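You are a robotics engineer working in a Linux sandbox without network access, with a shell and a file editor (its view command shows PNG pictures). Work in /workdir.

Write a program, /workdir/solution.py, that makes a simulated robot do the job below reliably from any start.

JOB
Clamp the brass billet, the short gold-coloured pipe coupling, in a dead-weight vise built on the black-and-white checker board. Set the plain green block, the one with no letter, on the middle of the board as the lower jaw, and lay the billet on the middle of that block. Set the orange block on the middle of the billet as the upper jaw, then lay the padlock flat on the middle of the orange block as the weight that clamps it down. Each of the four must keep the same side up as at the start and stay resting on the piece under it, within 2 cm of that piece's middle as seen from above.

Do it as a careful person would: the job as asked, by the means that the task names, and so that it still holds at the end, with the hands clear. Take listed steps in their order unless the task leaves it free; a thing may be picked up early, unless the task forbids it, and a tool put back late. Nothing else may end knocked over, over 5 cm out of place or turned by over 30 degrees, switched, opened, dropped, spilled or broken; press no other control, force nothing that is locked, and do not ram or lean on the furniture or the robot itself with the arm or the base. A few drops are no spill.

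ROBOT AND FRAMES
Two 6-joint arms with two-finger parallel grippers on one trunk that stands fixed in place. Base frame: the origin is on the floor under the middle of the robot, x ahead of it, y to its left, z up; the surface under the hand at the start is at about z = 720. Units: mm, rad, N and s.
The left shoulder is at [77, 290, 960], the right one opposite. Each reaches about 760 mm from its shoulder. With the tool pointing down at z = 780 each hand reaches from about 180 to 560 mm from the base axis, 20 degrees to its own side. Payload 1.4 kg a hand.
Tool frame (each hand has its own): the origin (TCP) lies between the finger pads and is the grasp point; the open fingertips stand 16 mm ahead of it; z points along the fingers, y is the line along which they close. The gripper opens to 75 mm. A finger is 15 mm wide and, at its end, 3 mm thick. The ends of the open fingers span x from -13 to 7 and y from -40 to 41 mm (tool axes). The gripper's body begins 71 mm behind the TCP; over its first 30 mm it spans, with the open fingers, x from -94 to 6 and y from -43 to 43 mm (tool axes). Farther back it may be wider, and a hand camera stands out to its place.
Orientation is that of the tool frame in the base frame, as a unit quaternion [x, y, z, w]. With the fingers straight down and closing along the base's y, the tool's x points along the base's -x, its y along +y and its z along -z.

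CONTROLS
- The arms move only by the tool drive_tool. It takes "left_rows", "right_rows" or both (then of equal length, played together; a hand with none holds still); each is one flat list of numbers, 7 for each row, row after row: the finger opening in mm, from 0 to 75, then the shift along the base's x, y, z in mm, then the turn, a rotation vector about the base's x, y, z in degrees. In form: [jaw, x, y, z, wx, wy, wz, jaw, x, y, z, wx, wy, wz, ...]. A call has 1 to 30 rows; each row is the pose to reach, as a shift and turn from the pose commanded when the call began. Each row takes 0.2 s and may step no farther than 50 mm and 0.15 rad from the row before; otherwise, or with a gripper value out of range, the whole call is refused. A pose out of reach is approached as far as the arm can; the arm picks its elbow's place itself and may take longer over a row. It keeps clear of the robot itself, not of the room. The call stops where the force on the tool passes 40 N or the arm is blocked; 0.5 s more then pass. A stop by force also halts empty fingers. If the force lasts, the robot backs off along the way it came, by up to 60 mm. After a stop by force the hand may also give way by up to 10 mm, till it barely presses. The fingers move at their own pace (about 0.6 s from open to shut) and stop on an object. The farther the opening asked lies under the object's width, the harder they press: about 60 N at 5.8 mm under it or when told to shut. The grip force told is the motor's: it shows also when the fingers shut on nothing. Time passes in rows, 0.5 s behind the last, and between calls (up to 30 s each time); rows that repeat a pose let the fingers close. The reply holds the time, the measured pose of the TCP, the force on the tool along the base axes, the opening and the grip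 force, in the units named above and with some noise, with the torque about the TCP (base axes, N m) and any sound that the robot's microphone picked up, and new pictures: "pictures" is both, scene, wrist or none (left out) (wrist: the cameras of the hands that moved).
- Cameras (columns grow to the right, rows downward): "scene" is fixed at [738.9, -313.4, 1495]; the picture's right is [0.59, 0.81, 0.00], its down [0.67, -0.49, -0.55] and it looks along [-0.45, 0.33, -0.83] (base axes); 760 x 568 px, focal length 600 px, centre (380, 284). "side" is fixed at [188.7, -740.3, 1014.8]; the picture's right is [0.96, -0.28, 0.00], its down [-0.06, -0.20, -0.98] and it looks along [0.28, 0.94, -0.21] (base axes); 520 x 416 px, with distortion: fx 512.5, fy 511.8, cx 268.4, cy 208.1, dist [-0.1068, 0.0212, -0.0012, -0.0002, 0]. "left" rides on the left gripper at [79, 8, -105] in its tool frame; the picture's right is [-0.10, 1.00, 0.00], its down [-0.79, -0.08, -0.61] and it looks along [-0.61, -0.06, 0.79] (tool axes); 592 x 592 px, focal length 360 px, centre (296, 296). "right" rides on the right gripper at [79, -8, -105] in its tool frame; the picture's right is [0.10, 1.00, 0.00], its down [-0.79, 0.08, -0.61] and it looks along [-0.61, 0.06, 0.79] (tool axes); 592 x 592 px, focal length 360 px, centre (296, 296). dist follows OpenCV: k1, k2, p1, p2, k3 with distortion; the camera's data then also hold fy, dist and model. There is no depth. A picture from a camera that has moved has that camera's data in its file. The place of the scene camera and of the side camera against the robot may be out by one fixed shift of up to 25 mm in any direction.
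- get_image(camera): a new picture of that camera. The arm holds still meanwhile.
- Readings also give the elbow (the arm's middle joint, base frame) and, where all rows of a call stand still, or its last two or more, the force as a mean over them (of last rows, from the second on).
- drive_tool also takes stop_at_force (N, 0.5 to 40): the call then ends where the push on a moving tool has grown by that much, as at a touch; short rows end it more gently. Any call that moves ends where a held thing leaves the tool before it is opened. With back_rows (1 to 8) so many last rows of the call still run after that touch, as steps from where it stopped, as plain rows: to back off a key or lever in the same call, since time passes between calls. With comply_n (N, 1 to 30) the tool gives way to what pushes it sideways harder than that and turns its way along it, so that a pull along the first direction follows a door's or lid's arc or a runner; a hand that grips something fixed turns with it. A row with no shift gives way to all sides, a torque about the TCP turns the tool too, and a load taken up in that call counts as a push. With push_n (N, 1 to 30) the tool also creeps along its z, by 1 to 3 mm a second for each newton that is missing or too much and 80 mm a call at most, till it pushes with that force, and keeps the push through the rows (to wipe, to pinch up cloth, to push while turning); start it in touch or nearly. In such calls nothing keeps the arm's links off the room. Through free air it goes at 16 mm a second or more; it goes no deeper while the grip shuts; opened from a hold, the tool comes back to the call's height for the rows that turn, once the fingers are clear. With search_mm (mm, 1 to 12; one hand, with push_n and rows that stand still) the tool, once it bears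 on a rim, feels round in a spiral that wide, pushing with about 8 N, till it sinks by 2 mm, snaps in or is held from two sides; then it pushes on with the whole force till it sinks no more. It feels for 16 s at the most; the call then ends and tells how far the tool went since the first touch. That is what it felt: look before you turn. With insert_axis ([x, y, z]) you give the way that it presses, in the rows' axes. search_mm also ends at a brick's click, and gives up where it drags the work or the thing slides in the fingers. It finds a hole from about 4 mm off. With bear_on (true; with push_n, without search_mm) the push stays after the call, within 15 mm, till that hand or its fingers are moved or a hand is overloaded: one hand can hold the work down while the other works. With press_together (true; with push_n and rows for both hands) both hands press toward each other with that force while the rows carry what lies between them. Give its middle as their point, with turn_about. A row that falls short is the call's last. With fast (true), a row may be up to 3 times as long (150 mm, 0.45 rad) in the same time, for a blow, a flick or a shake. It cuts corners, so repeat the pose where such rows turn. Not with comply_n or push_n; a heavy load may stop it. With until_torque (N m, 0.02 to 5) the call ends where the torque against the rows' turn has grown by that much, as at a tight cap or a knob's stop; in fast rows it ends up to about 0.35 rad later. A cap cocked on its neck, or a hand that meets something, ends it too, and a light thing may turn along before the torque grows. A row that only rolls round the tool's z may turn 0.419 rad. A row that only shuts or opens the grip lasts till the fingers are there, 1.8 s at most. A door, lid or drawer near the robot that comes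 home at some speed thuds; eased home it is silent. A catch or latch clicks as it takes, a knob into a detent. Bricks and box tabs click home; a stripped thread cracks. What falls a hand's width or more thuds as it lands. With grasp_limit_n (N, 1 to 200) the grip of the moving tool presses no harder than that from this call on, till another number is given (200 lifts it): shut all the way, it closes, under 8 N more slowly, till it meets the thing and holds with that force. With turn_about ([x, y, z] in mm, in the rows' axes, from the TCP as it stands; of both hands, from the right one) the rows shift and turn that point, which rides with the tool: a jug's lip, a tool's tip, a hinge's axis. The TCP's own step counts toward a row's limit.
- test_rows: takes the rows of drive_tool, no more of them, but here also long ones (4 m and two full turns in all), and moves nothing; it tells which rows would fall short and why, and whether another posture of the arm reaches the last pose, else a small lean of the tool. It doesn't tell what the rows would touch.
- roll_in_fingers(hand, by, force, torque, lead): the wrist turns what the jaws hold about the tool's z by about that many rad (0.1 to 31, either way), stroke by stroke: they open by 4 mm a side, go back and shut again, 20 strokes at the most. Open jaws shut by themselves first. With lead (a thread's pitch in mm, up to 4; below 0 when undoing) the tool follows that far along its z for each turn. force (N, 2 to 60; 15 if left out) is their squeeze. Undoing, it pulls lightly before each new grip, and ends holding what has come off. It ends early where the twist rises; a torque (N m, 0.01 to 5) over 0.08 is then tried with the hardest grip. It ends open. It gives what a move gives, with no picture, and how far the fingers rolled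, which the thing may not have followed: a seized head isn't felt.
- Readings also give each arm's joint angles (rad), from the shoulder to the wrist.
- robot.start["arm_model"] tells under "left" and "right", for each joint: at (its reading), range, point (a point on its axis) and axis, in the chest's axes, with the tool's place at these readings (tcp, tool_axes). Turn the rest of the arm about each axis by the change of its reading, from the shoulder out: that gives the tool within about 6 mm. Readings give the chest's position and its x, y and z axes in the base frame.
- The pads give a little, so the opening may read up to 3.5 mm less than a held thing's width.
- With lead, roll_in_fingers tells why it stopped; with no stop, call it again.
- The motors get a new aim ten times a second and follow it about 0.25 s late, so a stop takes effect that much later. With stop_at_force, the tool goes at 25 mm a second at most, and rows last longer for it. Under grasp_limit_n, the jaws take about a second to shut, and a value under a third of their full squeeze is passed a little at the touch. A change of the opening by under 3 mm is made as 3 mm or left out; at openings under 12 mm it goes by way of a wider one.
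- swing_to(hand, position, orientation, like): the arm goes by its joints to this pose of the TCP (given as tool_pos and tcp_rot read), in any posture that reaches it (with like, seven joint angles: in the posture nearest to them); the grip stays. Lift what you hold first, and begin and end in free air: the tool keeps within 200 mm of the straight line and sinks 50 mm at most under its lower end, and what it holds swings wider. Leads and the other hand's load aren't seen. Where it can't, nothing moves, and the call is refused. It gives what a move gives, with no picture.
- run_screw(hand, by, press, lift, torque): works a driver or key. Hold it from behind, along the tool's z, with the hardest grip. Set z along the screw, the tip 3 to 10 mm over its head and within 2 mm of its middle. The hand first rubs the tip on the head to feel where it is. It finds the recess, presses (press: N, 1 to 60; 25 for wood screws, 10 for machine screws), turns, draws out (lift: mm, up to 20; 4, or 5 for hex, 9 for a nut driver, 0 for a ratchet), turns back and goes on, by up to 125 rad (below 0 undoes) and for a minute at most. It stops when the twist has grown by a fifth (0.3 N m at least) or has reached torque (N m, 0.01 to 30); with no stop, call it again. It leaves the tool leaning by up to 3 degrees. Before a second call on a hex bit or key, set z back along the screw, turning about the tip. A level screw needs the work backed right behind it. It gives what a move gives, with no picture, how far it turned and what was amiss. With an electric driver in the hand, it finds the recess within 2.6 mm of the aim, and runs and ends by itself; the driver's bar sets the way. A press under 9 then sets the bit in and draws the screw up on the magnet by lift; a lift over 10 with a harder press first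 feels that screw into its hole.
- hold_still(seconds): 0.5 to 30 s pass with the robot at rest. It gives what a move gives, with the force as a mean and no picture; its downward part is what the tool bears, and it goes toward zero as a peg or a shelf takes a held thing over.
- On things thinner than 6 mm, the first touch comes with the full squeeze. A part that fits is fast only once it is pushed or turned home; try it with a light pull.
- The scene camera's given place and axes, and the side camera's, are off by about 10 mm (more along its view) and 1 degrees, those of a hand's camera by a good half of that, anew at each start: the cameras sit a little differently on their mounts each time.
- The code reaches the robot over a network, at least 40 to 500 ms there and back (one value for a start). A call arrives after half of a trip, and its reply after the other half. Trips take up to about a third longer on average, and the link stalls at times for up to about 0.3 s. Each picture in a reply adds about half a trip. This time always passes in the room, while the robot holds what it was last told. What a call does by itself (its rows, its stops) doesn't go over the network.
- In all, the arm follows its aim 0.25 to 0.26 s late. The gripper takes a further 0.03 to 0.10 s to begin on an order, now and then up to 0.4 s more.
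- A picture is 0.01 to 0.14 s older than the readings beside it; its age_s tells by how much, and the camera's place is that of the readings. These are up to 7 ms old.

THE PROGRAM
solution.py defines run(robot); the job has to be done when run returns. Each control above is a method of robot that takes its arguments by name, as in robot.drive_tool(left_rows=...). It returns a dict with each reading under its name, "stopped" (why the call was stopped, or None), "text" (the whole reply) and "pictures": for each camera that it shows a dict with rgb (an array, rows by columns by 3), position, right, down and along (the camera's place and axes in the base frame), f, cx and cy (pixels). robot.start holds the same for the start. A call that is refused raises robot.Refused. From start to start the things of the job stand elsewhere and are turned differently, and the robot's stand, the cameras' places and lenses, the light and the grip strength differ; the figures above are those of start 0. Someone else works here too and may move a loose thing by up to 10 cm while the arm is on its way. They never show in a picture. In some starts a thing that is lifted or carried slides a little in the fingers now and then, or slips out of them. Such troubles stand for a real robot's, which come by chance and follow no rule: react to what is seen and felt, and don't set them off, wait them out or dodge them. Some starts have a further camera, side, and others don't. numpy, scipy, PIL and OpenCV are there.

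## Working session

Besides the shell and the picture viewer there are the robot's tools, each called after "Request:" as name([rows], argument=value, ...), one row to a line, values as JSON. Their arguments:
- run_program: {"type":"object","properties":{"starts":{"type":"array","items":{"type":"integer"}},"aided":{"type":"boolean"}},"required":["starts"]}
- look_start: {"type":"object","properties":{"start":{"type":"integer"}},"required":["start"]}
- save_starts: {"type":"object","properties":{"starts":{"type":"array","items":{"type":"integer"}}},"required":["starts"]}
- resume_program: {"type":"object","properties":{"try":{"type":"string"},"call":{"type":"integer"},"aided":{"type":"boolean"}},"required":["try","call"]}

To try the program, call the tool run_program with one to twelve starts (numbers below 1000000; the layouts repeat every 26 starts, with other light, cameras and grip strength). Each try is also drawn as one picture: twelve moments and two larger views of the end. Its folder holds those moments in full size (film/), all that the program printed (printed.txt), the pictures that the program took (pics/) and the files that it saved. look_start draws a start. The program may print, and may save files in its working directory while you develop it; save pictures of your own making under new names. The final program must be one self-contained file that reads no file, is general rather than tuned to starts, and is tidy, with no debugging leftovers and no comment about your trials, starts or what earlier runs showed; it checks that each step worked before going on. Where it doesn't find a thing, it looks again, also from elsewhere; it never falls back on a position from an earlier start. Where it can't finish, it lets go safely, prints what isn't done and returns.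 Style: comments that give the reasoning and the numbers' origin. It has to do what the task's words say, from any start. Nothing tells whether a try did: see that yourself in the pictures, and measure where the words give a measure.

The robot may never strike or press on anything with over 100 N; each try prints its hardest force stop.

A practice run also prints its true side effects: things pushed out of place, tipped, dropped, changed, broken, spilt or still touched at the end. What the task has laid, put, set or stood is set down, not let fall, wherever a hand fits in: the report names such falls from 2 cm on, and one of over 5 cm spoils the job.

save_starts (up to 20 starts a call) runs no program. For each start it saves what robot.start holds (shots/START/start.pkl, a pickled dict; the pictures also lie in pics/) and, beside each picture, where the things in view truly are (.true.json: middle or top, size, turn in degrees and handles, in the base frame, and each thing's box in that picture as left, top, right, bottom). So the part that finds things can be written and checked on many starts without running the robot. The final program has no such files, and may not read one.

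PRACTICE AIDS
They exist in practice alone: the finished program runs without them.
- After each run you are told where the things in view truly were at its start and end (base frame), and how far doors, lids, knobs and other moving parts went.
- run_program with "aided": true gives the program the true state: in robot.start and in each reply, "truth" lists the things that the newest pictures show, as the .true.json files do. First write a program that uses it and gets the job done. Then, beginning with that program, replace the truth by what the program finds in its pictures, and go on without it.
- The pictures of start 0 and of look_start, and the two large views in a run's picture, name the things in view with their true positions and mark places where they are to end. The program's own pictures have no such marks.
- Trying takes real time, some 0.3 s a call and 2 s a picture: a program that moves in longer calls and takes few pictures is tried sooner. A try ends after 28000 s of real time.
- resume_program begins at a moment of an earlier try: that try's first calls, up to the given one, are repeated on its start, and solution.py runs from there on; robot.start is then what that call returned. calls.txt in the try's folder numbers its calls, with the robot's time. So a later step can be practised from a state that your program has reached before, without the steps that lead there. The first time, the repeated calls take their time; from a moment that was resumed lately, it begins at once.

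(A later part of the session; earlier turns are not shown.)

```bash
cd /workdir && cat src/p4_arm.py src/p5_board.py
```

```text
# ---------------------------------------------------------------- one arm

class Trouble(Exception):
    """A step did not work; the caller looks again and tries anew."""
    weight = 1


class Lost(Trouble):
    """A piece was sought all over the table in vain, which is worth repeating only twice."""
    weight = 5


class Arm:
    """Kinematics and motion of one arm. All poses are true ones, not those that the motors read."""

    JOINTS = [0, 1, 3, 4, 5, 6]   # the third of the seven listed joints is fixed
    # The two joints that gravity doesn't hold to one side have play: the link trails the motor by this much.
    PLAY = np.array([0.19, 0, 0, 0, 0, 0.09]) * DEG
    # Friction stops each motor this far short of its command (commanded less read angles).
    LAG = np.array([0.2, 0.68, 0.45, 0.32, 0.32, 0.3]) * DEG
    # A joint turns back only for a move of this size, which is about a millimetre at the tool.
    LEAST = np.array([0.15, 0.2, 0.25, 0.4, 0.4, 0.4]) * DEG

    def __init__(self, robot, side):
        self.robot, self.side = robot, side
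        model, chest = robot.start["arm_model"][side], np.array(robot.start["chest position"])
        self.zero = np.array(model["at"])[self.JOINTS]
        self.limits = np.array(model["range"])[self.JOINTS].T
        self.points = np.array(model["point"])[self.JOINTS] + chest
        self.axes = np.array(model["axis"])[self.JOINTS]
        self.axes /= np.linalg.norm(self.axes, axis=1)[:, None]
        self.tool_at_zero = pose(model["tcp"] + chest, nearest_rotation(np.array(model["tool_axes"]).T))
        self.base = self.points[0, :2]
        # Six joint offsets, the sag of the three joints that bear the arm, and the lean of its stand.
        self.errors = np.zeros(11)
        self.lead = np.zeros(6)   # the way each joint last turned, from -1 to 1
        self.bias = np.zeros(6)   # what a load takes from the command, learnt move by move
        self.jaw = 75.0
        self.read(robot.start)
        self.command = self.reading
        self.mount = inv(self.reading) @ camera_pose(robot.start["pictures"][side])

    def chain(self, q):
        """The tool's pose, and a point on each joint's axis and its direction."""
        R, t, points, axes = np.eye(3), np.zeros(3), [], []
        for point, axis, angle in zip(self.points, self.axes, q - self.zero):
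            points.append(R @ point + t)
            axes.append(R @ axis)
            R = R @ cv2.Rodrigues(axis * angle)[0]
            t = points[-1] - R @ point
        return pose(t, R) @ self.tool_at_zero, np.array(points), np.array(axes)

    def solve(self, T, q):
        """Joint angles for the tool pose T, by damped Newton steps from q; None if out of reach."""
        for _ in range(30):
            now, points, axes = self.chain(q)
            turn = cv2.Rodrigues(T[:3, :3] @ now[:3, :3].T)[0][:, 0]
            miss = np.r_[T[:3, 3] - now[:3, 3], 200 * turn]
            if miss @ miss < 1e-3:
                return q
            J = np.vstack([np.cross(axes, now[:3, 3] - points).T, 200 * axes.T])
            step = np.linalg.solve(J.T @ J + 20 * np.eye(6), J.T @ miss)
            q = np.clip(q + step * min(1.0, 0.5 / np.abs(step).max()), *self.limits)
        return None

    def heading(self, point):
        return np.arctan2(point[1] - self.base[1], point[0] - self.base[0])

    def posture(self, T):
        """Joint angles for T, or None where they would lie at a joint's end or the elbow is near straight."""
        if np.linalg.norm(apply(T, [-43, 0, -166]) - self.points[1]) > 620:
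            return None
        turn = self.heading(apply(T, [-43, 0, -166])) * self.axes[0, 2]
        q = self.solve(inv(self.stand(self.errors)) @ T, np.array([turn, 0.7, 1.4, 0.7, np.pi / 2, 0.0]))
        if q is None:
            return None
        read = q - self.error(q, self.errors)
        roomy = np.all((read > self.limits[0] + 0.05) & (read < self.limits[1] - 0.05))
        # The elbow is straight at 0.24 rad; near that, friction's dead band grows large at the tool.
        return q if roomy and min(q[2], read[2]) > 0.5 else None

    def error(self, q, errors):
        """True minus read joint angles. The sag goes with the tool's lever about the joint."""
        T, points, axes = self.chain(q)
        lever = np.sum(np.cross(UP, T[:3, 3] - points[1:4]) * axes[1:4], axis=1) / 500
        return errors[:6] + np.r_[0, errors[6:9] * lever, 0, 0]

    def stand(self, errors):
        return pose(self.points[0], (errors[9], errors[10], 0)) @ pose(-self.points[0])

    def true_pose(self, q, errors):
        return self.stand(errors) @ self.chain(q + self.error(q, errors))[0]

    def read(self, reply):
        self.reading = pose(reply[self.side + "_tool_pos"], Rotation.from_quat(reply[self.side + "_tcp_rot"]).as_matrix())
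        q = np.array(reply[self.side + "_joint angles"])[self.JOINTS]
        finer = self.solve(self.reading, q)
        self.q = (q if finer is None else finer) - self.PLAY * self.lead
        self.opening = reply[self.side + "_opening"]
        self.grip_force = reply[self.side + "_finger_force"]

    @property
    def tool(self):
        return self.true_pose(self.q, self.errors)

    def drive(self, commands, jaws):
        """Send poses in the motors' terms, 30 rows to a call. Tells whether all were run through."""
        for k in range(0, len(commands), 30):
            rows = []
            for T, jaw in zip(commands[k:k + 30], jaws[k:k + 30]):
                step = difference(T, self.command)
                rows += [float(x) for x in (jaw, *step[:3], *step[3:] / DEG)]
            reply = self.robot.drive_tool(**{self.side + "_rows": rows}, pictures="none")
            self.read(reply)
            self.command, self.jaw = T, jaw
            if reply["stopped"] or "out of reach" in reply["text"]:
                self.command, self.lead = self.reading, np.zeros(6)
                return False
        return True

    def follow(self, path, pace=28.0):
        """Move through these poses at up to pace mm a row, each joint led by its lag. Ends about 1.5 mm off."""
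        q = self.q + self.error(self.q, self.errors)
        commands = []
        for T in timed([self.tool] + list(path), pace):
            ahead = self.solve(inv(self.stand(self.errors)) @ T, q)
            if ahead is None:
                raise Trouble("a pose is out of reach")
            self.lead = np.clip(self.lead + 2 * (ahead - q) / self.LEAST, -1, 1)
            q = ahead
            wanted = q - self.error(q, self.errors)
            commands.append(self.chain(wanted + self.bias + (self.LAG + self.PLAY) * self.lead)[0])
        commands = within_row_limits([self.command] + commands) + commands[-1:]
        if not self.drive(commands, [self.jaw] * len(commands)):
            raise Trouble(f"the {self.side} arm was stopped")
        # Most of a miss is chance, so only a quarter is made up for in the next move.
        self.bias += 0.25 * np.clip(wanted - self.q, -DEG, DEG)

    def set_jaw(self, *openings):
        """Go through these openings, a row each, and wait for the fingers."""
        jaws = list(openings) + [openings[-1]] * 2
        if not self.drive([self.command] * len(jaws), jaws):
            raise Trouble(f"the {self.side} gripper was stopped")

    def picture(self):
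        """A picture after a still row, so that the arm is at rest and the readings fit it."""
        reply = self.robot.drive_tool(**{self.side + "_rows": [float(self.jaw)] + [0.0] * 6}, pictures="wrist")
        self.read(reply)
        return reply["pictures"][self.side]

    def look(self):
        return self.view(self.picture(), self.q)

    def view(self, picture, q):
        T = self.true_pose(q, self.errors)
        return View(picture, T @ self.mount, [apply(T, part) for part in finger_parts(self.opening) + [PALM]])

    def find_mount(self, pictures):
        """Correct the camera's place on the hand (some 5 mm off) by the open fingers' outline."""
        fits = [fit(View(picture, self.mount), [("dark", finger_parts(75.0))], np.eye(4),
                    [5, 5, 5] + [0.5 * DEG] * 3, [PALM + [4, 0, 8]], reach=40) for picture in pictures]
        steps = [difference(f.T, np.eye(4)) for f in fits if f.match > 0.7]
        if not steps:
            raise Trouble(f"the {self.side} camera does not show its fingers clearly")
        self.mount = inv(moved(np.eye(4), np.median(steps, axis=0))) @ self.mount


def camera_pose(picture):
    return pose(picture["position"], nearest_rotation(np.array([picture[k] for k in ("right", "down", "along")]).T))


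def between(A, B, share):
    return moved(A, difference(B, A) * share)


def span(A, B):
    """Length of a move in mm; a radian counts as 300 mm, which is the ratio of a row's limits."""
    step = difference(B, A)
    return max(np.linalg.norm(step[:3]), 300 * np.linalg.norm(step[3:]))


def timed(path, pace):
    """One pose a row along the path, starting and ending slowly so that the soft arm doesn't swing."""
    run = np.r_[0, np.cumsum([span(A, B) + 1e-6 for A, B in zip(path, path[1:])])]
    for count in itertools.count(1):
        k = np.arange(count)
        speeds = np.minimum(pace, np.minimum(5 * 2.0 ** np.minimum(k, 5), 1.5 * 2.0 ** np.minimum(k[::-1], 5)))
        if speeds.sum() >= run[-1]:
            break
    places = np.interp(np.cumsum(speeds) / speeds.sum() * run[-1], run, np.arange(len(path)))
    legs = np.minimum(places.astype(int), len(path) - 2)
    return [between(path[leg], path[leg + 1], place - leg) for leg, place in zip(legs, places)]


def within_row_limits(poses):
    """The poses after the first, with more put in where a step would be too long for a row."""
    rows = []
    for A, B in zip(poses, poses[1:]):
        count = int(span(A, B) // 42) + 1
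        rows += [between(A, B, (k + 1) / count) for k in range(count)]
    return rows


# ---------------------------------------------------------------- the board, and calibration on it

BOARD_SIZE = np.array([130.0, 100.0, 10.0])
BOARD_TOP = TABLE + BOARD_SIZE[2]
# Inner corners of the 8 x 6 squares of 14 mm that its label names. The pattern's middle is within
# 3 mm of the board's, and is taken for it.
BOARD_CORNERS = np.array([[14.0 * x, 14.0 * y, 0] for y in range(-2, 3) for x in range(-3, 4)])


def find_board(view, hiders=()):
    """The board's pose (of its top's middle), or None, by matching the pattern in a plan view of 2 mm a pixel.

    hiders are convex parts that cover some of it; three tenths of the pattern have to show.
    """
    x, y = np.meshgrid(np.arange(240.0, 760, 2), np.arange(-460.0, 460, 2))
    grid = np.dstack([x, y, np.full_like(x, BOARD_TOP)])
    pixels = view.project(grid)
    seen = (view.within(pixels) & (sample(view.cover(view.fingers + list(hiders), 4), pixels) == 0)).astype(np.float32)
    plan = sample(view.grey, pixels) / view.white
    ink = np.clip((cv2.blur(plan, (14, 14)) - plan) / 0.12, -1, 1) * seen
    u, v = np.meshgrid(*[np.arange(-72.0, 73, 2)] * 2)
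    best, board = 0, None
    for yaw in np.arange(0, 180, 3) * DEG:
        a, b = u * np.cos(yaw) + v * np.sin(yaw), v * np.cos(yaw) - u * np.sin(yaw)
        pattern = np.sin(a * np.pi / 14) * np.sin(b * np.pi / 14) * (np.abs(a) < 56) * (np.abs(b) < 42)
        pattern /= np.abs(pattern).sum()
        score = cv2.filter2D(ink, -1, pattern, borderType=cv2.BORDER_CONSTANT)
        shown = cv2.filter2D(seen, -1, np.abs(pattern), borderType=cv2.BORDER_CONSTANT)
        # The squares in view agree to over 0.9 in a true match, and to about 0.7 in one that is a square off.
        _, merit, _, (col, row) = cv2.minMaxLoc((score - 0.75 * shown) * (shown > 0.3))
        if merit > best:
            best, board = merit, level(grid[row, col], yaw)
    return board


def in_work_area(points):
    """Whether points lie where either hand could get at them."""
    return (points[..., 0] > 230) & (points[..., 0] < 720) & (np.abs(points[..., 1]) < 480)


def board_in_camera(view):
    """Pose of the pattern's middle in the camera's frame, z out of its face; None unless all of it shows."""
    big = cv2.resize(view.grey.astype(np.uint8), None, fx=2, fy=2, interpolation=cv2.INTER_CUBIC)
    found, corners = cv2.findChessboardCornersSB(big, (7, 5), flags=cv2.CALIB_CB_ACCURACY)
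    if not found:
        return None
    corners = (corners.reshape(-1, 2) + 0.5) / 2 - 0.5
    K = np.array([[view.f, 0, view.centre[0]], [0, view.f, view.centre[1]], [0, 0, 1]])
    _, turn, shift = cv2.solvePnP(BOARD_CORNERS, corners, K, None, flags=cv2.SOLVEPNP_IPPE)
    _, turn, shift = cv2.solvePnP(BOARD_CORNERS, corners, K, None, turn, shift, True)
    if np.abs(cv2.projectPoints(BOARD_CORNERS, turn, shift, K, None)[0][:, 0] - corners).max() > 1.0:
        return None
    T = pose(shift[:, 0], turn[:, 0])
    return T if T[:3, 2] @ T[:3, 3] < 0 else T @ pose(turn=(np.pi, 0, 0))


def fit_arm_errors(arms, sights):
    """Joint errors that make all sights (arm, read angles, board in camera) show one level board.

    Gives each arm's errors, the board's pose, and each sight's misfit in standard deviations.
    """
    def misfits(x):
        board, out = level([x[0], x[1], BOARD_TOP], x[2]), []
        for arm, q, seen in sights:
            k = 3 + 14 * arms.index(arm)
            T = arm.true_pose(q, x[k:k + 11]) @ arm.mount @ pose(turn=x[k + 11:k + 14]) @ seen
            # The joints' play leaves about 1 mm and 0.2 degrees. The pattern looks alike half turned.
            out.append(np.r_[T[:3, 3] - board[:3, 3], np.r_[T[:2, 2], wrap(yaw_of(T) - x[2], np.pi)] / (0.2 * DEG)])
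        return np.array(out)

    arm, q, seen = sights[0]
    first = arm.true_pose(q, arm.errors) @ arm.mount @ seen
    spread = np.tile(np.r_[[2.5] * 6, [1.0] * 5, [0.3] * 3] * DEG, len(arms))
    x = least_squares(lambda x: np.r_[misfits(x).ravel(), x[3:] / spread],
                      np.r_[first[:2, 3], yaw_of(first), 0 * spread], x_scale=np.r_[10, 10, DEG, spread]).x
    return x[3:].reshape(-1, 14), level([x[0], x[1], BOARD_TOP], x[2]), np.sqrt(np.mean(misfits(x) ** 2, axis=1))


def aimed(arm, point, yaw, elevation, distance, off_tool=16 * DEG):
    """Tool pose whose camera sees the point from this heading, elevation and distance.

    The line of sight is off_tool from the tool's z: 16 degrees is well clear of the fingertips (at 31).
    """
    T = pose(turn=tool_axes(yaw, np.pi / 2 - elevation - off_tool))
    sight = np.r_[np.cos(elevation) * np.array([np.cos(yaw), np.sin(yaw)]), -np.sin(elevation)]
    return moved(T, np.asarray(point) - distance * sight - apply(T, arm.mount[:3, 3]))


def calibration_poses(arm, middle):
    """Poses above the bins' rims that look at the board, with joint angles as different as can be.

    The first six come in the order of the wrist's roll, which keeps the way short; four are spare.
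    """
    options = []
    for turn, elevation, distance in itertools.product((-35, -18, 0, 18, 35), (40, 50, 60, 70), (260, 320, 400)):
        T = aimed(arm, middle, arm.heading(middle) + turn * DEG, elevation * DEG, distance)
        q = arm.posture(T) if T[2, 3] > 900 and T[0, 3] > 280 else None
        if q is not None:
            options.append((T, q))
    chosen = options[len(options) // 2:][:1]
    while 0 < len(chosen) < 10:
        chosen.append(max(options, key=lambda option: min(np.linalg.norm(option[1] - q) for _, q in chosen)))
    return [T for T, q in sorted(chosen[:6], key=lambda option: option[1][5]) + chosen[6:]]
```

```bash
cd /workdir && cat src/p6_table.py src/p7_plan.py
```

```text
# ---------------------------------------------------------------- what stands where

BIN_RIM = 857.0   # height of the bins behind the board, triangulated from the hand cameras' pictures
NEAR = 280.0      # an outline's size tells its distance to about 1 %, which within this range beats the arm's model


def height_doubt(distance):
    """How far, in mm, a picture from this distance may correct the height of a thing."""
    return 4.0 if distance < NEAR else 0.5


def faces(points):
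    """The planes (normal, offset) that bound the points' convex hull."""
    return np.unique(ConvexHull(points).equations.round(4), axis=0)


def skin(part):
    """Points on the surface of a convex part, under a centimetre apart."""
    points = []
    for a, b, c in part[ConvexHull(part).simplices]:
        n = int(max(np.linalg.norm([a - b, b - c, c - a], axis=1)) // 8) + 1
        points += [a + (b - a) * i / n + (c - a) * j / n for i in range(n + 1) for j in range(n + 1 - i)]
    points = np.array(points)
    return np.r_[part, points[np.unique(np.round(points / 8), axis=0, return_index=True)[1]]]


# The left finger with the plate at its base, when shut.
FINGER_SKIN = np.concatenate([skin(part) for part in finger_parts(0.0)[:2] + [box_corners((-92, 0, -65), (6.5, 20, -53))]])
# The gripper's body, the wrist, the camera's stalk and the camera.
HAND_SKIN = np.concatenate([skin(box_corners(low, high)) for low, high in [
    ((-94, -43, -125), (6, 43, -65)), ((-120, -55, -215), (6, 55, -125)),
    ((6, -15, -130), (80, 15, -95)), ((64, -24, -120), (94, 24, -90))]])
# The space in front of the trunk and the shoulders, where the arm refuses to take its hand.
TRUNK = [faces(box_corners((0, -500, 760), (x, 500, z))) for x, z in ((165, 935), (130, 1005))]


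def hand_skin(opening):
    finger = FINGER_SKIN + [0, opening / 2, 0]
    return np.r_[HAND_SKIN, finger, finger * [1, -1, 1]]


def clearance(points, obstacles):
    """Least distance from the points to the obstacles; near their corners it errs on the low side."""
    return min(((points @ planes[:, :3].T + planes[:, 3]).max(axis=1).min() for planes in obstacles), default=1e3)


class Table:
    """What is known of the things on the table, kept up to date from the hand cameras' pictures."""

    def __init__(self):
        self.board = None
        self.bins = []
        self.places = {}    # piece -> pose
        self.stack = []     # the pieces that have been seen to sit right, from the board up
        self.seen = set()   # the pieces, and "board", that the latest picture showed clearly
        self.lost_at = {}   # piece -> the point where it was last
        self.spots = []     # where things have stood, so that the table is known to be there

    def map_bins(self, view):
        """The bins' blue-grey insides are seen through their rims, which gives the rims' outlines."""
        mask = (view.masks["bin"] > 0.5) & (view.cover(view.fingers, 8) == 0)
        mask = cv2.morphologyEx(mask.astype(np.uint8), cv2.MORPH_OPEN, np.ones((7, 7), np.uint8))
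        for contour in cv2.findContours(mask, cv2.RETR_EXTERNAL, cv2.CHAIN_APPROX_NONE)[0]:
            rim = view.on_plane(contour[:, 0], BIN_RIM)[:, :2]
            rim = rim[np.linalg.norm(rim, axis=1) < 1000].astype(np.float32)
            if len(rim) > 150 and cv2.contourArea(contour) > 2500:
                rim = cv2.approxPolyDP(cv2.convexHull(rim), 3, True)[:, 0]
                self.bins.append(faces([[x, y, z] for x, y in rim for z in (TABLE - 50, BIN_RIM)]))

    def obstacles(self, without=(), above=0):
        """The trunk, the bins, and the things that rise over the given height, as lists of planes."""
        boxes = [apply(T, piece.box) for piece, T in self.places.items() if piece not in without]
        if self.board is not None:
            boxes.append(apply(self.board, box_corners(BOARD_SIZE * [-0.5, -0.5, -1], BOARD_SIZE * [0.5, 0.5, 0])))
        return [faces(box) for box in boxes if box[:, 2].max() > above + 7] + self.bins + TRUNK

    def hiders(self, view, pieces=(), T=None):
        """What may hide these pieces at T: the fingers, and other pieces nearer to the camera."""
        def distance(P):
            return np.inf if P is None else np.linalg.norm(P[:3, 3] - view.camera[:3, 3])
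        return view.fingers + [apply(P, piece.box) for piece, P in self.places.items()
                               if piece not in pieces and distance(P) < distance(T)]

    def seat(self):
        """The point on which the next piece has to be centred."""
        if not self.stack:
            return self.board[:3, 3].copy()
        top = self.places[self.stack[-1]][:3, 3] + UP * self.stack[-1].height / 2
        if BILLET in self.stack:
            # The billet is the narrow support, so all above it is balanced over its middle.
            top[:2] = self.places[BILLET][:2, 3]
        return top

    def leeway(self):
        """How far beside the seat a piece may lie: half of the 2 cm allowed, or else over the billet's 15 mm flat."""
        return 6.0 if BILLET in self.stack else 10.0

    def due(self):
        """The piece whose turn it is, or None."""
        return next((piece for piece in PIECES if piece not in self.stack), None)

    def offset(self, piece):
        """How far the piece is beside the seat, and its underside above it."""
        step = self.places[piece][:3, 3] - UP * piece.height / 2 - self.seat()
        return np.linalg.norm(step[:2]), step[2]

    def on_seat(self, piece, within):
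        aside, gap = self.offset(piece)
        return aside < within and abs(gap) < 7

    def centred(self, piece):
        """Whether the middle of its outline is within 2 cm of the middle of what is under it, less 2 mm for error."""
        if piece is GREEN and "board" not in self.seen:
            return True   # only one picture of both would tell more than is known already
        under = self.board if piece is GREEN else self.places[PIECES[PIECES.index(piece) - 1]]
        return np.linalg.norm(apply(self.places[piece], piece.box.mean(axis=0))[:2] - under[:2, 3]) < 18

    def forget(self, piece):
        if piece in self.places:
            self.lost_at[piece] = self.places.pop(piece)[:3, 3]
        self.stack = list(itertools.takewhile(lambda other: other is not piece, self.stack))

    def free_spots(self, piece):
        """Points on the table with room for the piece. The table is convex, so it is there between known spots."""
        obstacles = self.obstacles([piece])
        spots = [np.r_[a + (b - a) * share, TABLE] for a, b in itertools.combinations(self.spots, 2) for share in (0, 0.35, 0.65, 1)]
        return [spot for spot in np.unique(np.round(spots), axis=0) if clearance(spot[None], obstacles) > 55]

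    def update(self, view, held=None):
        """Follow the things in this picture, forget those that have left their place, and look for the lost."""
        self.seen = set()
        pile, due = list(self.stack), self.due()
        if due in self.places and due is not held and self.on_seat(due, 20):
            pile.append(due)
        piles = [[piece] for piece in PIECES if piece in self.places and piece not in pile + [held]] + [pile]
        for pile in filter(None, piles):
            self.track(view, pile)
        for pile in piles:
            for k, piece in enumerate(pile):
                # What bears a piece that is seen at its height is there too, however it looks in that shade.
                if self.seen.isdisjoint(pile[k:]) and self.is_gone(view, piece):
                    self.forget(piece)
        for piece in PIECES:
            if piece not in self.seen and piece not in self.stack + [held]:
                self.search(view, piece)
        if not self.stack or self.stack == PIECES:
            board = find_board(view, self.hiders(view))
            if board is not None:
                self.board = board
                self.seen.add("board")

    def track(self, view, pile):
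        """Fit pieces that rest on one another: first as one body, then each at the height that this gives it."""
        base = self.places[pile[0]]
        base, relative = level(base[:3, 3], yaw_of(base)), []
        for k, piece in enumerate(pile):
            T = inv(base) @ self.places[piece]
            height = sum(other.height for other in pile[:k]) + (piece.height - pile[0].height) / 2
            relative.append(level([T[0, 3], T[1, 3], height], yaw_of(T)))
        distance = np.linalg.norm(base[:3, 3] - view.camera[:3, 3])
        whole = refit(view, [(piece.material, piece.at(T)) for piece, T in zip(pile, relative)], base,
                      [8, 8, height_doubt(distance), 0.5 * DEG, 0.5 * DEG, 6 * DEG],
                      # Seen from another posture, a thing seems up to a centimetre off.
                      self.hiders(view, pile, base), max(12 * view.f / distance, 10))
        if not whole.found(0.65 if len(pile) == 1 else 0.5):
            return
        self.places.update({piece: whole.T @ T for piece, T in zip(pile, relative)})
        for piece in pile:
            T = self.places[piece]
            single = whole if len(pile) == 1 else refit(view, [piece.shape], T, [3, 3, 0.05, 0.1 * DEG, 0.1 * DEG, 4 * DEG],
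                                                        self.hiders(view, [piece], T), 10)
            if single.found(0.65):
                self.seen.add(piece)
                if single.seen > 0.5 and distance < NEAR:
                    self.places[piece] = single.T

    def is_gone(self, view, piece):
        """Whether most of the piece's place is in view and yet shows hardly any of its colour."""
        T = self.places[piece]
        if not view.within(view.project(T[:3, 3]), 10):
            return False
        whole = view.cover(piece.at(T)) > 0
        shown = whole & (view.cover(self.hiders(view, [piece], T), 3) == 0)
        return shown.sum() > 0.6 * whole.sum() > 0 and np.mean(view.masks[piece.material][shown] > 0.4) < 0.2

    def search(self, view, piece):
        """Fit the piece to each patch of its colour, resting on the table, the board or another piece."""
        # From afar the billet may pass for the padlock's body, though not the other way round.
        taken = view.fingers + (BILLET.at(self.places[BILLET]) if piece is PADLOCK and BILLET in self.places else [])
        mask = ((view.masks[piece.material] > 0.4) & (view.cover(taken, 3) == 0)).astype(np.uint8)
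        mask = cv2.morphologyEx(mask, cv2.MORPH_OPEN, np.ones((2, 2), np.uint8))
        count, _, stats, middles = cv2.connectedComponentsWithStats(
            cv2.morphologyEx(mask, cv2.MORPH_CLOSE, np.ones((7, 7), np.uint8)))
        supports = [(TABLE, np.zeros(2), np.inf), (BOARD_TOP, self.board[:2, 3], 75)]
        supports += [(T[2, 3] + other.height / 2, T[:2, 3], 30) for other, T in self.places.items()]
        fits = []
        for k, (height, middle, radius) in itertools.product(range(1, count), supports):
            spot = view.on_plane(middles[k], height + piece.height / 2)
            if (stats[k, cv2.CC_STAT_AREA] > 150 and in_work_area(spot) and np.linalg.norm(spot[:2] - middle) < radius
                    and clearance(spot[None], self.bins) > 0):
                for yaw in np.arange(0, piece.period, 22.5 * DEG):
                    T = level(spot, yaw)
                    doubt = height_doubt(np.linalg.norm(spot - view.camera[:3, 3]))
                    fits.append(fit(view, [piece.shape], T, [10, 10, doubt, 0.5 * DEG, 0.5 * DEG, 15 * DEG],
                                    self.hiders(view, [piece], T)))
        best = max(fits, key=lambda f: f.seen * f.match, default=None)
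        # The right shape meets 0.6 to 1 of its outline, the other brass one about 0.3.
        if best is not None and best.seen * best.match > 0.55:
            T = turned_to_shackle(view, best.T) if piece is PADLOCK else best.T
            if T is not None:
                for other, P in list(self.places.items()):
                    if other not in self.seen and np.all(np.abs(P[:3, 3] - T[:3, 3]) < (20, 20, 12)):
                        self.forget(other)   # two things are not in one place
                self.places[piece] = T
                self.seen.add(piece)


def turned_to_shackle(view, T):
    """Of the padlock body's four quarter turns, the one with the shackle's edges all along its arc, or None."""
    grey = cv2.GaussianBlur(view.grey / view.white, (0, 0), 0.8)
    size = int(7 * view.f / np.linalg.norm(T[:3, 3] - view.camera[:3, 3])) | 1
    busy = cv2.morphologyEx(grey, cv2.MORPH_GRADIENT, np.ones((size, size), np.uint8))
    busy[view.cover(PADLOCK.at(T) + view.fingers, size // 2 + 1) > 0] = 0
    body = PADLOCK.parts[0].mean(axis=0)
    turns = [T @ pose(body, UP * k * np.pi / 2) @ pose(-body) for k in range(4)]
    arcs = [view.project(apply(P, SHACKLE)) for P in turns]
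    scores = [np.median(sample(busy, arc) * view.within(arc)) for arc in arcs]
    second, first = np.sort(scores)[-2:]
    return turns[np.argmax(scores)] if first > max(0.2, 1.5 * second) else None


# ---------------------------------------------------------------- choosing grips and ways

BACK = 75.0   # a grip begins and ends this far back along the fingers, where the camera sees the whole piece


def backed(T, distance):
    return T @ pose((0, 0, -distance))


def heading_of(T):
    return np.arctan2(-T[0, 1], T[1, 1])


def grip(piece, T, heading, tilt):
    """Tool pose that grips the piece at T squarely, from the nearest heading that allows it.

    The fingers pass through the balance point and end short of the underside, so that they
    touch neither the table nor the stack. Their lowest corner is at x = 6.5, z = 16.
    """
    heading += wrap(yaw_of(T) - heading, piece.period)
    beyond = (0.32 * piece.height - 6.5 * np.sin(tilt)) / np.cos(tilt)
    return backed(pose(T[:3, 3], tool_axes(heading, tilt)), 16 - beyond)


def rate(arm, T, piece, obstacles, needed=3):
    """How awkward it is to take or leave the piece with the tool at T, and the opening for that."""
    if abs(wrap(heading_of(T) - arm.heading(T[:3, 3]))) > 95 * DEG:
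        return np.inf, None
    postures = [arm.posture(P) for P in (T, moved(T, UP * 25), backed(T, BACK))]
    if any(q is None for q in postures):
        return np.inf, None
    q = postures[0]
    strain = (max(0, 1.1 - q[2]) / 0.15) ** 2 + ((q[4] - np.pi / 2) / (40 * DEG)) ** 2 + (q[5] / (60 * DEG)) ** 2
    options = []
    for extra, opening in enumerate((75.0, piece.width + 14)):
        room = min(clearance(apply(backed(T, d), hand_skin(opening)), obstacles) for d in (0, 25, 50, BACK))
        options.append((strain + extra + (max(0, 25 - room) / 6) ** 2 if room > needed else np.inf, opening))
    return min(options)


def best_put(arm, table, piece, in_hand, point, needed=-3):
    """(cost, the piece's yaw, opening) for setting the piece down on the point."""
    obstacles, options = table.obstacles([piece], above=point[2]), []
    for yaw in np.arange(0, 360, 15) * DEG:
        cost, opening = rate(arm, level(point + UP * piece.height / 2, yaw) @ inv(in_hand), piece, obstacles, needed)
        options.append((cost, yaw, opening))
    return min(options, key=lambda option: option[0])


def plan_move(arms, table, piece, point):
    """The best (arm, heading, tilt, opening) to take the piece to the point, or None.

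    The piece has to stay level, so the tool keeps its tilt. The farther out, the more tilt
    it needs; at about 20 degrees the camera sees best, and beyond 45 it would touch the table.
    """
    T = table.places[piece]
    obstacles = table.obstacles([piece], above=T[2, 3] - piece.height / 2)
    takes = []
    for arm, tilt, turn in itertools.product(arms, np.arange(10, 46, 5) * DEG, np.arange(0, 6.2, piece.period)):
        cost, opening = rate(arm, grip(piece, T, yaw_of(T) + turn, tilt), piece, obstacles)
        takes.append((cost + ((tilt / DEG - 20) / 10) ** 2, (arm, yaw_of(T) + turn, tilt, opening)))
    least, best = np.inf, None
    for cost, take in sorted(takes, key=lambda option: option[0]):
        if cost < least:
            arm, heading, tilt, _ = take
            cost += best_put(arm, table, piece, inv(grip(piece, T, heading, tilt)) @ T, point, needed=3)[0]
            if cost < least:
                least, best = cost, take
    return best


def plan_way(arm, goal, points, obstacles):
    """The shortest way to the goal that keeps these points (in the tool frame) 15 mm clear, or nearly so."""
    def room(T):
        placed = apply(T, points)
        return min(clearance(placed, obstacles), placed[:, 2].min() - TABLE + 5)

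    def detours(T):
        home = np.r_[arm.base - T[:2, 3], 0] / np.linalg.norm(arm.base - T[:2, 3])
        poses = [moved(T, home * back + UP * up) for back in (0, 60, 130) for up in (0, 25, 60, 120)]
        return [T] + [P for P in poses[1:] if arm.posture(P) is not None]

    def length(way):
        return sum(span(A, B) for A, B in zip(way, way[1:]))

    start = arm.tool
    needed = min(5, room(start) - 1, room(goal) - 1)
    least, best = np.inf, None
    for way in sorted(([start, A, B, goal] for A in detours(start) for B in detours(goal)), key=length):
        cost = length(way)
        for A, B in zip(way, way[1:]):
            count = int(span(A, B) // 12) + 1
            for k in range(count):
                if cost < least:
                    gap = room(between(A, B, (k + 0.5) / count))
                    cost += np.inf if gap < needed else span(A, B) / count * (max(0, 15 - gap) / 3) ** 2
        if cost < least:
            least, best = cost, way[1:]
    if best is None:
        raise Trouble("there is no clear way")
    return best
```

```bash
cd /workdir && cat src/p8_job.py src/rec.py src/dev.py
```

```text
# ---------------------------------------------------------------- the job

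class Job:
    def __init__(self, robot):
        self.robot = robot
        self.arms = [Arm(robot, "right"), Arm(robot, "left")]
        self.table = Table()
        self.arm = None        # the arm at work; the other one waits aside
        self.held = None       # the piece in its fingers,
        self.in_hand = None    # that piece's pose in the tool frame,
        self.as_taken = None   # the same before any sliding,
        self.put_tries = 0     # and how often it has been offered to the stack
        self.calibrated = self.surveyed = False
        self.sought = set()

    # ---- moving and looking

    def go(self, arm, goal):
        if arm is not self.arm:
            self.park()
            self.arm = arm
        points = hand_skin(arm.opening)
        if self.held:
            points = np.r_[points, apply(self.in_hand, skin(self.held.box))]
        arm.follow(plan_way(arm, goal, points, self.table.obstacles([self.held])), pace=18 if self.held else 28)

    def park(self):
        if self.arm:
            self.go(self.arm, pose([240, 1.25 * self.arm.base[1], 960], tool_axes(0, 10 * DEG)))
            self.arm = None

    def look(self):
        """Take a picture with the working hand, and bring all that is known up to date."""
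        view = self.arm.look()
        if self.held:
            self.find_in_hand(view)
        self.table.update(view, self.held)
        return view

    def grips(self):
        """Whether the fingers press on something as wide as the held piece."""
        return abs(self.arm.opening - self.held.width) < 5 and self.arm.grip_force > 5

    def find_in_hand(self, view):
        """Between the pads, a piece can only sink, and turn about the line of closing. Mostly it does neither."""
        tool, piece = self.arm.tool, self.held
        if not self.grips():
            raise Trouble(f"the fingers do not hold the {piece.name}")

        def attempt(sunk, turn, give, reach):
            guess = moved(tool @ self.in_hand, np.r_[-UP * sunk, tool[:3, 1] * turn * DEG])
            # The fingers hide its sides, so the picture tells little about its distance: that is kept as taken.
            spread = [0.5 if turn else 0.03, 1, give, 0.5 * DEG, (5 if turn else 0.1) * DEG, 0.5 * DEG]
            return fit(view, [piece.shape], guess, spread, view.fingers, reach, level(0, heading_of(tool))[:3, :3])

        best = attempt(0, 0, 1, 4)
        if best.edged < 0.85:
            # The billet is held by its ends, and its outline hardly changes as it turns.
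            turns = (0,) if piece is BILLET else (0, -12, 12, -24, 24)
            options = [(attempt(sunk, turn, 3, 10), turn) for sunk in range(0, 25, 3) for turn in turns]
            best = max([(best, 0)] + options, key=lambda option: option[0].edged - 0.006 * abs(option[1]))[0]
        if best.edged < 0.45:
            raise Trouble(f"the {piece.name} is not seen where the fingers should hold it")
        self.in_hand, self.table.places[piece] = inv(tool) @ best.T, best.T

    def survey_poses(self):
        """Poses above the bins' rims: first those that show the bins and the whole table, then others."""
        for x, y, z, yaw, tilt in [(440, 165, 1040, 0, 30), (340, 150, 1010, 0, 3), (300, 60, 960, -20, 5),
                                   (350, 300, 960, 0, 10), (450, 60, 960, -30, 15), (440, 250, 950, -40, 20)]:
            for arm in self.arms:
                side = np.sign(arm.base[1])
                yield arm, pose([x, side * y, z], tool_axes(side * yaw * DEG, tilt * DEG))

    def close_poses(self, point):
        """Clear poses from which a hand, if possible the working one, sees the point from near."""
        obstacles = self.table.obstacles()
        for turn, elevation in [(0, 50), (30, 40), (-30, 40), (0, 30)]:
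            for arm in sorted(self.arms, key=lambda arm: arm is not self.arm):
                T = aimed(arm, point, arm.heading(point) + turn * DEG, elevation * DEG, 240)
                if arm.posture(T) is not None and clearance(apply(T, hand_skin(75)), obstacles) > 20:
                    yield arm, T
                    break

    def locate(self, piece):
        """Get a clear look at the piece: where it was last, else all over the table."""
        table = self.table
        point = table.places[piece][:3, 3] if piece in table.places else table.lost_at.get(piece)
        for k, (arm, T) in enumerate(itertools.chain([] if point is None else self.close_poses(point), self.survey_poses())):
            self.go(arm, T)
            self.look()
            if piece in table.seen:
                return
            if k == 1:
                # Something of its colour may be there, but not as it lay: search afresh.
                table.forget(piece)
        raise Lost(f"the {piece.name} is not to be seen lying right side up")

    # ---- getting ready

    def board_roughly(self):
        picture = self.robot.get_image(camera="scene")["pictures"]["scene"]
        board = find_board(View(picture, camera_pose(picture)))
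        for arm, T in self.survey_poses():
            if board is None:
                self.go(arm, T)
                board = find_board(arm.look())
        if board is None:
            raise Trouble("the board is not to be seen")
        return board[:3, 3]

    def calibrate(self):
        """The hands lie degrees off their readings. Six looks at the board with each show by how much."""
        for self.arm in self.arms:
            self.park()
        middle, sights = self.board_roughly(), []
        for arm in self.arms:
            pictures, own = [], []
            for T in calibration_poses(arm, middle):
                if len(own) < 6:
                    self.go(arm, T)
                    pictures.append(arm.picture())
                    seen = board_in_camera(arm.view(pictures[-1], arm.q))
                    own += [] if seen is None else [(arm, arm.q, seen)]
            if len(own) < 4:
                raise Trouble(f"the {arm.side} camera does not show the whole board often enough")
            arm.find_mount(pictures)
            sights += own
        errors, board, misfits = fit_arm_errors(self.arms, sights)
        if misfits.max() > 3:
            raise Trouble("the looks at the board disagree")
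        for arm, found in zip(self.arms, errors):
            arm.errors, arm.mount = found[:11], arm.mount @ pose(turn=found[11:])
        self.table.board, self.calibrated = board, True

    def survey(self):
        poses = list(self.survey_poses())
        for k in (1, 3, 0, 2):   # one arm's two poses, then the other's
            self.go(*poses[k])
            view = self.look()
            if k < 2:
                self.table.map_bins(view)
        self.table.spots = [T[:2, 3] for T in [self.table.board, *self.table.places.values()]]
        self.surveyed = True

    # ---- taking and setting down

    def take(self, piece, arm, heading, tilt, opening):
        """Bring the fingers round the piece, a look and a step at a time, then grip and lift it."""
        planned = grip(piece, self.table.places[piece], heading, tilt)
        self.go(arm, backed(planned, BACK))
        arm.set_jaw(opening)
        clear = (piece.height + 8) / np.cos(tilt)   # so far back, the fingertips are 1 cm over the piece
        for _ in range(8):
            self.look()
            if piece not in self.table.seen:
                raise Trouble(f"the {piece.name} is not where it was")
            T = self.table.places[piece]
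            goal = grip(piece, T, heading, tilt)
            if span(goal, planned) > 25:
                raise Trouble(f"the {piece.name} has moved")
            ahead, beside, along = apply(inv(goal), arm.tool[:3, 3])
            # The height matters most: it keeps the fingertips off what the piece is set on.
            if max(abs(ahead), abs(beside), abs(along)) < 3 and abs(arm.tool[2, 3] - goal[2, 3]) < 0.6 + 0.06 * piece.height:
                break
            lined_up = along > -clear - 8 and abs(beside) < (opening - piece.width) / 4
            arm.follow([backed(goal, 0 if lined_up or along > -10 else clear)], pace=8)
        else:
            raise Trouble(f"the fingers do not get round the {piece.name}")
        arm.set_jaw(piece.width + 6, piece.width, 0, 0)
        self.held, self.put_tries = piece, 0
        self.in_hand = self.as_taken = inv(goal) @ level(T[:3, 3], yaw_of(T))
        self.table.stack = list(itertools.takewhile(lambda other: other is not piece, self.table.stack))
        if not self.grips():
            raise Trouble(f"the fingers have missed the {piece.name}")
        arm.follow([moved(arm.tool, UP * 15)], pace=8)
        self.look()

    def put(self):
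        """Lower the held piece onto the seat, a look and a step at a time, and let go when it bears."""
        arm, piece, table = self.arm, self.held, self.table
        planned = table.seat()
        cost, yaw, opening = best_put(arm, table, piece, self.in_hand, planned)
        if cost == np.inf:
            raise Trouble(f"the {piece.name} cannot be set down as it is held")

        def over(gap):
            return level(table.seat() + UP * (piece.height / 2 + gap), yaw) @ inv(self.in_hand)

        # A second try begins from higher up, which gives a wider view.
        self.go(arm, over(20 if self.put_tries == 1 else 40))
        bearers, touching = table.stack[-1:], False
        for _ in range(14):
            self.look()
            if table.due() is not piece or table.seen.isdisjoint(bearers or ["board"]):
                raise Trouble(f"what should bear the {piece.name} is not where it was")
            if np.linalg.norm(table.seat() - planned) > 25:
                raise Trouble(f"what should bear the {piece.name} has moved")
            bearers = table.stack   # from lower down the top one is partly hidden, and the others vouch for it
            (aside, gap), lean = table.offset(piece), lean_of(table.places[piece])
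            if touching and aside < 0.75 * table.leeway() and gap < 4:
                return self.release(opening, table.seat()[2])
            touching = gap < 6 and aside < 0.5 * table.leeway() and lean < 3 * DEG
            if touching:
                self.touch_down(gap)
            elif gap < 2:
                arm.follow([moved(arm.tool, UP * (6 - gap)), over(7)], pace=5)
            elif aside > 10 or lean > 6 * DEG:
                arm.follow([over(max(gap, 15))], pace=6)
            else:
                arm.follow([over(np.clip(gap / 4, 3.5, 6))], pace=5)
        raise Trouble(f"the {piece.name} does not come to rest over its place")

    def touch_down(self, gap):
        """Go straight down by the gap and a little more, which the soft arm turns into a newton or two."""
        floor = moved(self.arm.tool, -UP * gap)
        self.arm.follow([moved(floor, -UP)], pace=4)
        if self.arm.tool[2, 3] > floor[2, 3] + 1:
            self.arm.follow([moved(floor, -2.5 * UP)], pace=4)

    def set_down(self, spots):
        """Set the held piece on the first of these spots of the table that is in reach, by touch alone."""
        arm, piece = self.arm, self.held
        # A piece that has turned too far in the fingers to be held level is left to settle by itself.
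        for in_hand, spot in itertools.product((self.in_hand, self.as_taken), spots):
            cost, yaw, opening = best_put(arm, self.table, piece, in_hand, spot)
            if cost < np.inf:
                break
        else:
            raise Trouble(f"there is no room to set the {piece.name} down")
        T = level(spot + UP * piece.height / 2, yaw) @ inv(in_hand)
        self.go(arm, moved(T, UP * (TABLE + 20 - apply(T @ self.in_hand, piece.box)[:, 2].min())))
        start = arm.tool
        # The arm is soft: 5 mm behind its aim, it presses with a few newtons.
        for depth in range(6, 45, 3):
            arm.follow([moved(start, -UP * depth)], pace=4)
            if arm.tool[2, 3] - (start[2, 3] - depth) > 5:
                break
        self.release(opening, TABLE)

    def release(self, opening, height):
        """Ease the grip, open, and draw the fingers back along themselves."""
        arm, piece = self.arm, self.held
        T = arm.tool @ self.in_hand
        self.held, self.table.places[piece] = None, level([T[0, 3], T[1, 3], height + piece.height / 2], yaw_of(T))
        arm.set_jaw(arm.opening + 4, arm.opening + 4, opening)
        arm.follow([backed(arm.tool, BACK)], pace=10)
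        self.look()

    def spots_near(self, piece, point):
        return sorted(self.table.free_spots(piece), key=lambda spot: np.linalg.norm(spot[:2] - point[:2]))

    def shift(self, piece, toward):
        """Move the piece to a free spot near this point. Tells whether a hand could."""
        for spot in self.spots_near(piece, toward)[:12]:
            if np.linalg.norm(spot[:2] - self.table.places[piece][:2, 3]) > 40:
                take = plan_move(self.arms, self.table, piece, spot)
                if take is not None:
                    self.take(piece, *take)
                    self.set_down([spot] + self.spots_near(piece, spot))
                    return True
        return False

    def fetch(self, piece):
        """Take the piece so that it can be put on the seat, or else make that possible."""
        table, seat = self.table, self.table.seat()
        place = table.places[piece][:3, 3]
        others = [(other, T[:3, 3]) for other, T in table.places.items() if other not in table.stack + [piece]]
        for other, at in sorted(others, key=lambda item: -item[1][2]):
            on_piece = np.linalg.norm(at[:2] - place[:2]) < 40 and at[2] > place[2] + 15
            in_the_way = np.linalg.norm(at[:2] - seat[:2]) < 65 and at[2] + other.height / 2 > seat[2] - 5
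            if on_piece or in_the_way:
                if not self.shift(other, at):
                    raise Trouble(f"the {other.name} is in the way, and no hand can get at it")
                return
        take = plan_move(self.arms, table, piece, seat)
        if take is not None:
            return self.take(piece, *take)
        # Hand it over to the arm nearer to the seat by way of the table, or clear its neighbours away.
        base = min((arm.base for arm in self.arms), key=lambda base: np.linalg.norm(base - seat[:2]))
        moves = [(piece, (base + 2 * seat[:2]) / 3)] + [item for item in others if np.linalg.norm(item[1] - place) < 120]
        if not any(self.shift(*move) for move in moves):
            raise Trouble(f"no hand can get at the {piece.name}")

    # ---- deciding

    def step(self):
        """Do what the state of the table calls for next. Tells whether the vise stands complete."""
        table, piece = self.table, self.table.due()
        lost = [other for other in PIECES if other not in table.places and (other is piece or other not in self.sought)]
        if not self.calibrated:
            self.calibrate()
        elif not self.surveyed:
            self.survey()
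        elif self.held and self.held is piece and self.put_tries < 3:
            self.put_tries += 1
            self.put()
        elif self.held:
            # Something is amiss with the stack: free the hand, then check it again from the board up.
            table.stack = []
            self.set_down(self.spots_near(self.held, self.arm.tool[:3, 3]))
        elif lost:
            self.sought.add(lost[0])
            self.locate(lost[0])
            self.sought.remove(lost[0])
        elif piece is None:
            self.locate(PADLOCK)   # a last look, with the hand well clear
            table.stack = list(itertools.takewhile(table.centred, table.stack))
            return table.due() is None
        elif not (table.on_seat(piece, table.leeway()) and table.centred(piece)):
            self.fetch(piece)
        elif piece in table.seen:
            table.stack.append(piece)
        else:
            self.locate(piece)
        return False

    def recover(self):
        """Get the working hand into free air: still holding its piece, or else open."""
        arm = self.arm
        if arm is None:
            return
        arm.picture()
        if self.held and self.grips():
            return arm.follow([moved(arm.tool, UP * 12)], pace=6)
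        if self.held:
            self.table.places[self.held] = arm.tool @ self.in_hand
            self.table.places[self.held][2, 3] = TABLE + self.held.height / 2
            self.table.forget(self.held)
            self.held = None
        if arm.jaw < arm.opening + 1 < 70:
            arm.set_jaw(min(max(arm.opening + 14, 60), 75))
        if arm.tool[2, 3] < 890 and arm.posture(backed(arm.tool, 50)) is not None:
            arm.follow([backed(arm.tool, 50)], pace=10)
        arm.set_jaw(75)
        if self.surveyed:
            self.look()


def run(robot):
    job = Job(robot)
    done, reason, highest, setbacks = False, "too many steps", 0, 0
    for _ in range(120):
        try:
            done = job.step()
        except (Trouble, robot.Refused) as trouble:
            reason, setbacks = str(trouble), setbacks + getattr(trouble, "weight", 1)
            with contextlib.suppress(Trouble, robot.Refused):
                job.recover()
        if len(job.table.stack) > highest:
            highest, setbacks = len(job.table.stack), 0
        if done or setbacks >= 15:
            break
    with contextlib.suppress(Trouble, robot.Refused):
        if job.held:
            job.set_down(job.spots_near(job.held, job.arm.tool[:3, 3]))
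        job.park()
    if done:
        print("The vise stands: green block, billet, orange block, padlock.")
    else:
        left = [piece.name for piece in PIECES if piece not in job.table.stack]
        print(f"Not done: {', '.join(left) or 'the last check'} ({reason}).")

import pickle as _pickle
class Recorder:
    """Development only: keeps every reply."""
    def __init__(self, robot):
        self._r = robot; self.start = robot.start; self.Refused = robot.Refused; self.log = [("start", {}, robot.start)]
    def __getattr__(self, name):
        def call(**kw):
            reply = getattr(self._r, name)(**kw)
            self.log.append((name, kw, reply))
            return reply
        return call
    def save(self): _pickle.dump(self.log, open("log.pkl", "wb"))
def note(*a):
    with np.printoptions(suppress=True, precision=2, linewidth=200): print(*a, file=open("out.txt", "a"))
def true_things(reply):
    T = {}
    for t in reply.get("truth", []):
        n = t["name"]
        if n == "toy block": n = {(50, 50, 40): "green", (50, 50, 30): "orange"}.get(tuple(t["size"]), n)
        T[{"checker board": "board", "brass coupling": "billet"}.get(n, n)] = t
    return T

import time as _time, traceback as _tb
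_run = run
_state = {}
def _name(p): return p.name.split()[0]
def _fmt(T): return '['+' '.join(f'{x:.1f}' for x in np.r_[T[:3,3], yaw_of(T)/DEG, np.arcsin(T[:2,2])/DEG])+']'
def _wrap(cls, name, after=None, before=None):
    f = getattr(cls, name)
    def g(self, *a, **k):
        if before: before(self, *a, **k)
        r = f(self, *a, **k)
        if after: after(self, r, *a, **k)
        return r
    setattr(cls, name, g)
def _t():
    L = _state['rec'].log
    return f"[{len(L)-1} {L[-1][2].get('t', 0):.0f}s]"
def _after_look(job, view):
    rep = _state['rec'].log[-1][2]; tr = true_things(rep); tb = job.table
    _state['looks'].append(dict(call=len(_state['rec'].log)-1, side=job.arm.side, tool=job.arm.tool, mount=job.arm.mount, opening=job.arm.opening,
        held=job.held and job.held.name, in_hand=job.in_hand, places={p.name: T for p, T in tb.places.items()}, stack=len(tb.stack), board=tb.board, seen=[getattr(p,'name',p) for p in tb.seen]))
    s = f"{_t()} look {job.arm.side} tool {job.arm.tool[:3,3].round(1)} open {job.arm.opening} seen {[_name(p) for p in PIECES if p in tb.seen]} lost {[_name(p) for p in PIECES if p not in tb.places]} stack {len(tb.stack)}"
    if job.held: s += f"\n      held {_name(job.held)} in hand {job.in_hand[:3,3].round(1)} pose {_fmt(tb.places[job.held])} fit {(lambda h: (h[0], max(h), len(h)))(_state.pop('hfit',[0]))} TRUE {[tr.get(_name(job.held),{}).get(k) for k in ('centre','tilt')]}"
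    if len(tb.stack) < 4 and tb.board is not None:
        p = PIECES[len(tb.stack)]
        if p in tb.places and np.linalg.norm(tb.offset(p)) < 60:
            s += f"\n      offset {(tb.places[p][:3,3]-UP*p.height/2-tb.seat()).round(1)} board {'board' in tb.seen}"
            below = 'board' if p is GREEN else _name(PIECES[len(tb.stack)-1])
            if _name(p) in tr and below in tr:
                a, b = tr[_name(p)], tr[below]
                s += f" true {np.array(a['centre']) - b['centre']} yaw {a['yaw']} {a.get('z_range', '')}"
    note(s)
_fit = fit
def fit(view, shapes, guess, spread, hiders=(), reach=16, axes=None):
    r = _fit(view, shapes, guess, spread, hiders, reach, np.eye(3) if axes is None else axes)
    if axes is not None: _state.setdefault('hfit',[]).append(round(float(r.edged), 2))
    return r
_wrap(Job, 'look', _after_look)
_wrap(Job, 'take', None, lambda j, p, arm, h, t, o: note(_t(), 'TAKE', p.name, arm.side, 'heading', round(wrap(h)/DEG), 'tilt', round(t/DEG), 'open', o, _fmt(j.table.places[p])))
_wrap(Job, 'put', None, lambda j: note(_t(), 'PUT', j.held.name))
_wrap(Job, 'set_down', None, lambda j, spots: note(_t(), 'SET DOWN', j.held.name, spots[:1]))
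_wrap(Job, 'recover', None, lambda j: note(_t(), 'RECOVER'))
_wrap(Job, 'locate', None, lambda j, p: note(_t(), 'LOCATE', p.name))
_wrap(Job, 'release', None, lambda j, o, h: note(_t(), 'RELEASE'))
_wrap(Job, 'calibrate', lambda j, r: note(_t(), 'calibrated', _fmt(j.table.board), [(a.errors/DEG).round(1) for a in j.arms]))
_wrap(Job, '__init__', lambda j, r, robot: _state.__setitem__('job', j))
_wrap(Arm, 'follow', lambda a, r, path, pace=28.0: note(f"   {_t()} follow {a.side} n{len(path)} pace {pace} to {path[-1][:3,3].round(1)} miss {(difference(a.tool, path[-1])*[1,1,1,57.3,57.3,57.3]).round(1)} lead {a.lead.round(1)} F {_state['rec'].log[-1][2][a.side+'_wrist_force']}"))
_ti = Trouble.__init__
def _tinit(self, *a): note(_t(), 'TROUBLE', *a, '|', _state['rec'].log[-1][2].get('stopped')); _ti(self, *a)
Trouble.__init__ = _tinit
def run(robot):
    _state['rec'] = rec = Recorder(robot); _state['looks'] = []; t0 = _time.process_time()
    try: _run(rec)
    except Exception: note(_tb.format_exc()); print('EXC')
    finally:
        note('cpu', _time.process_time() - t0); rec.save(); _pickle.dump(_state['looks'], open('looks.pkl', 'wb'))
```

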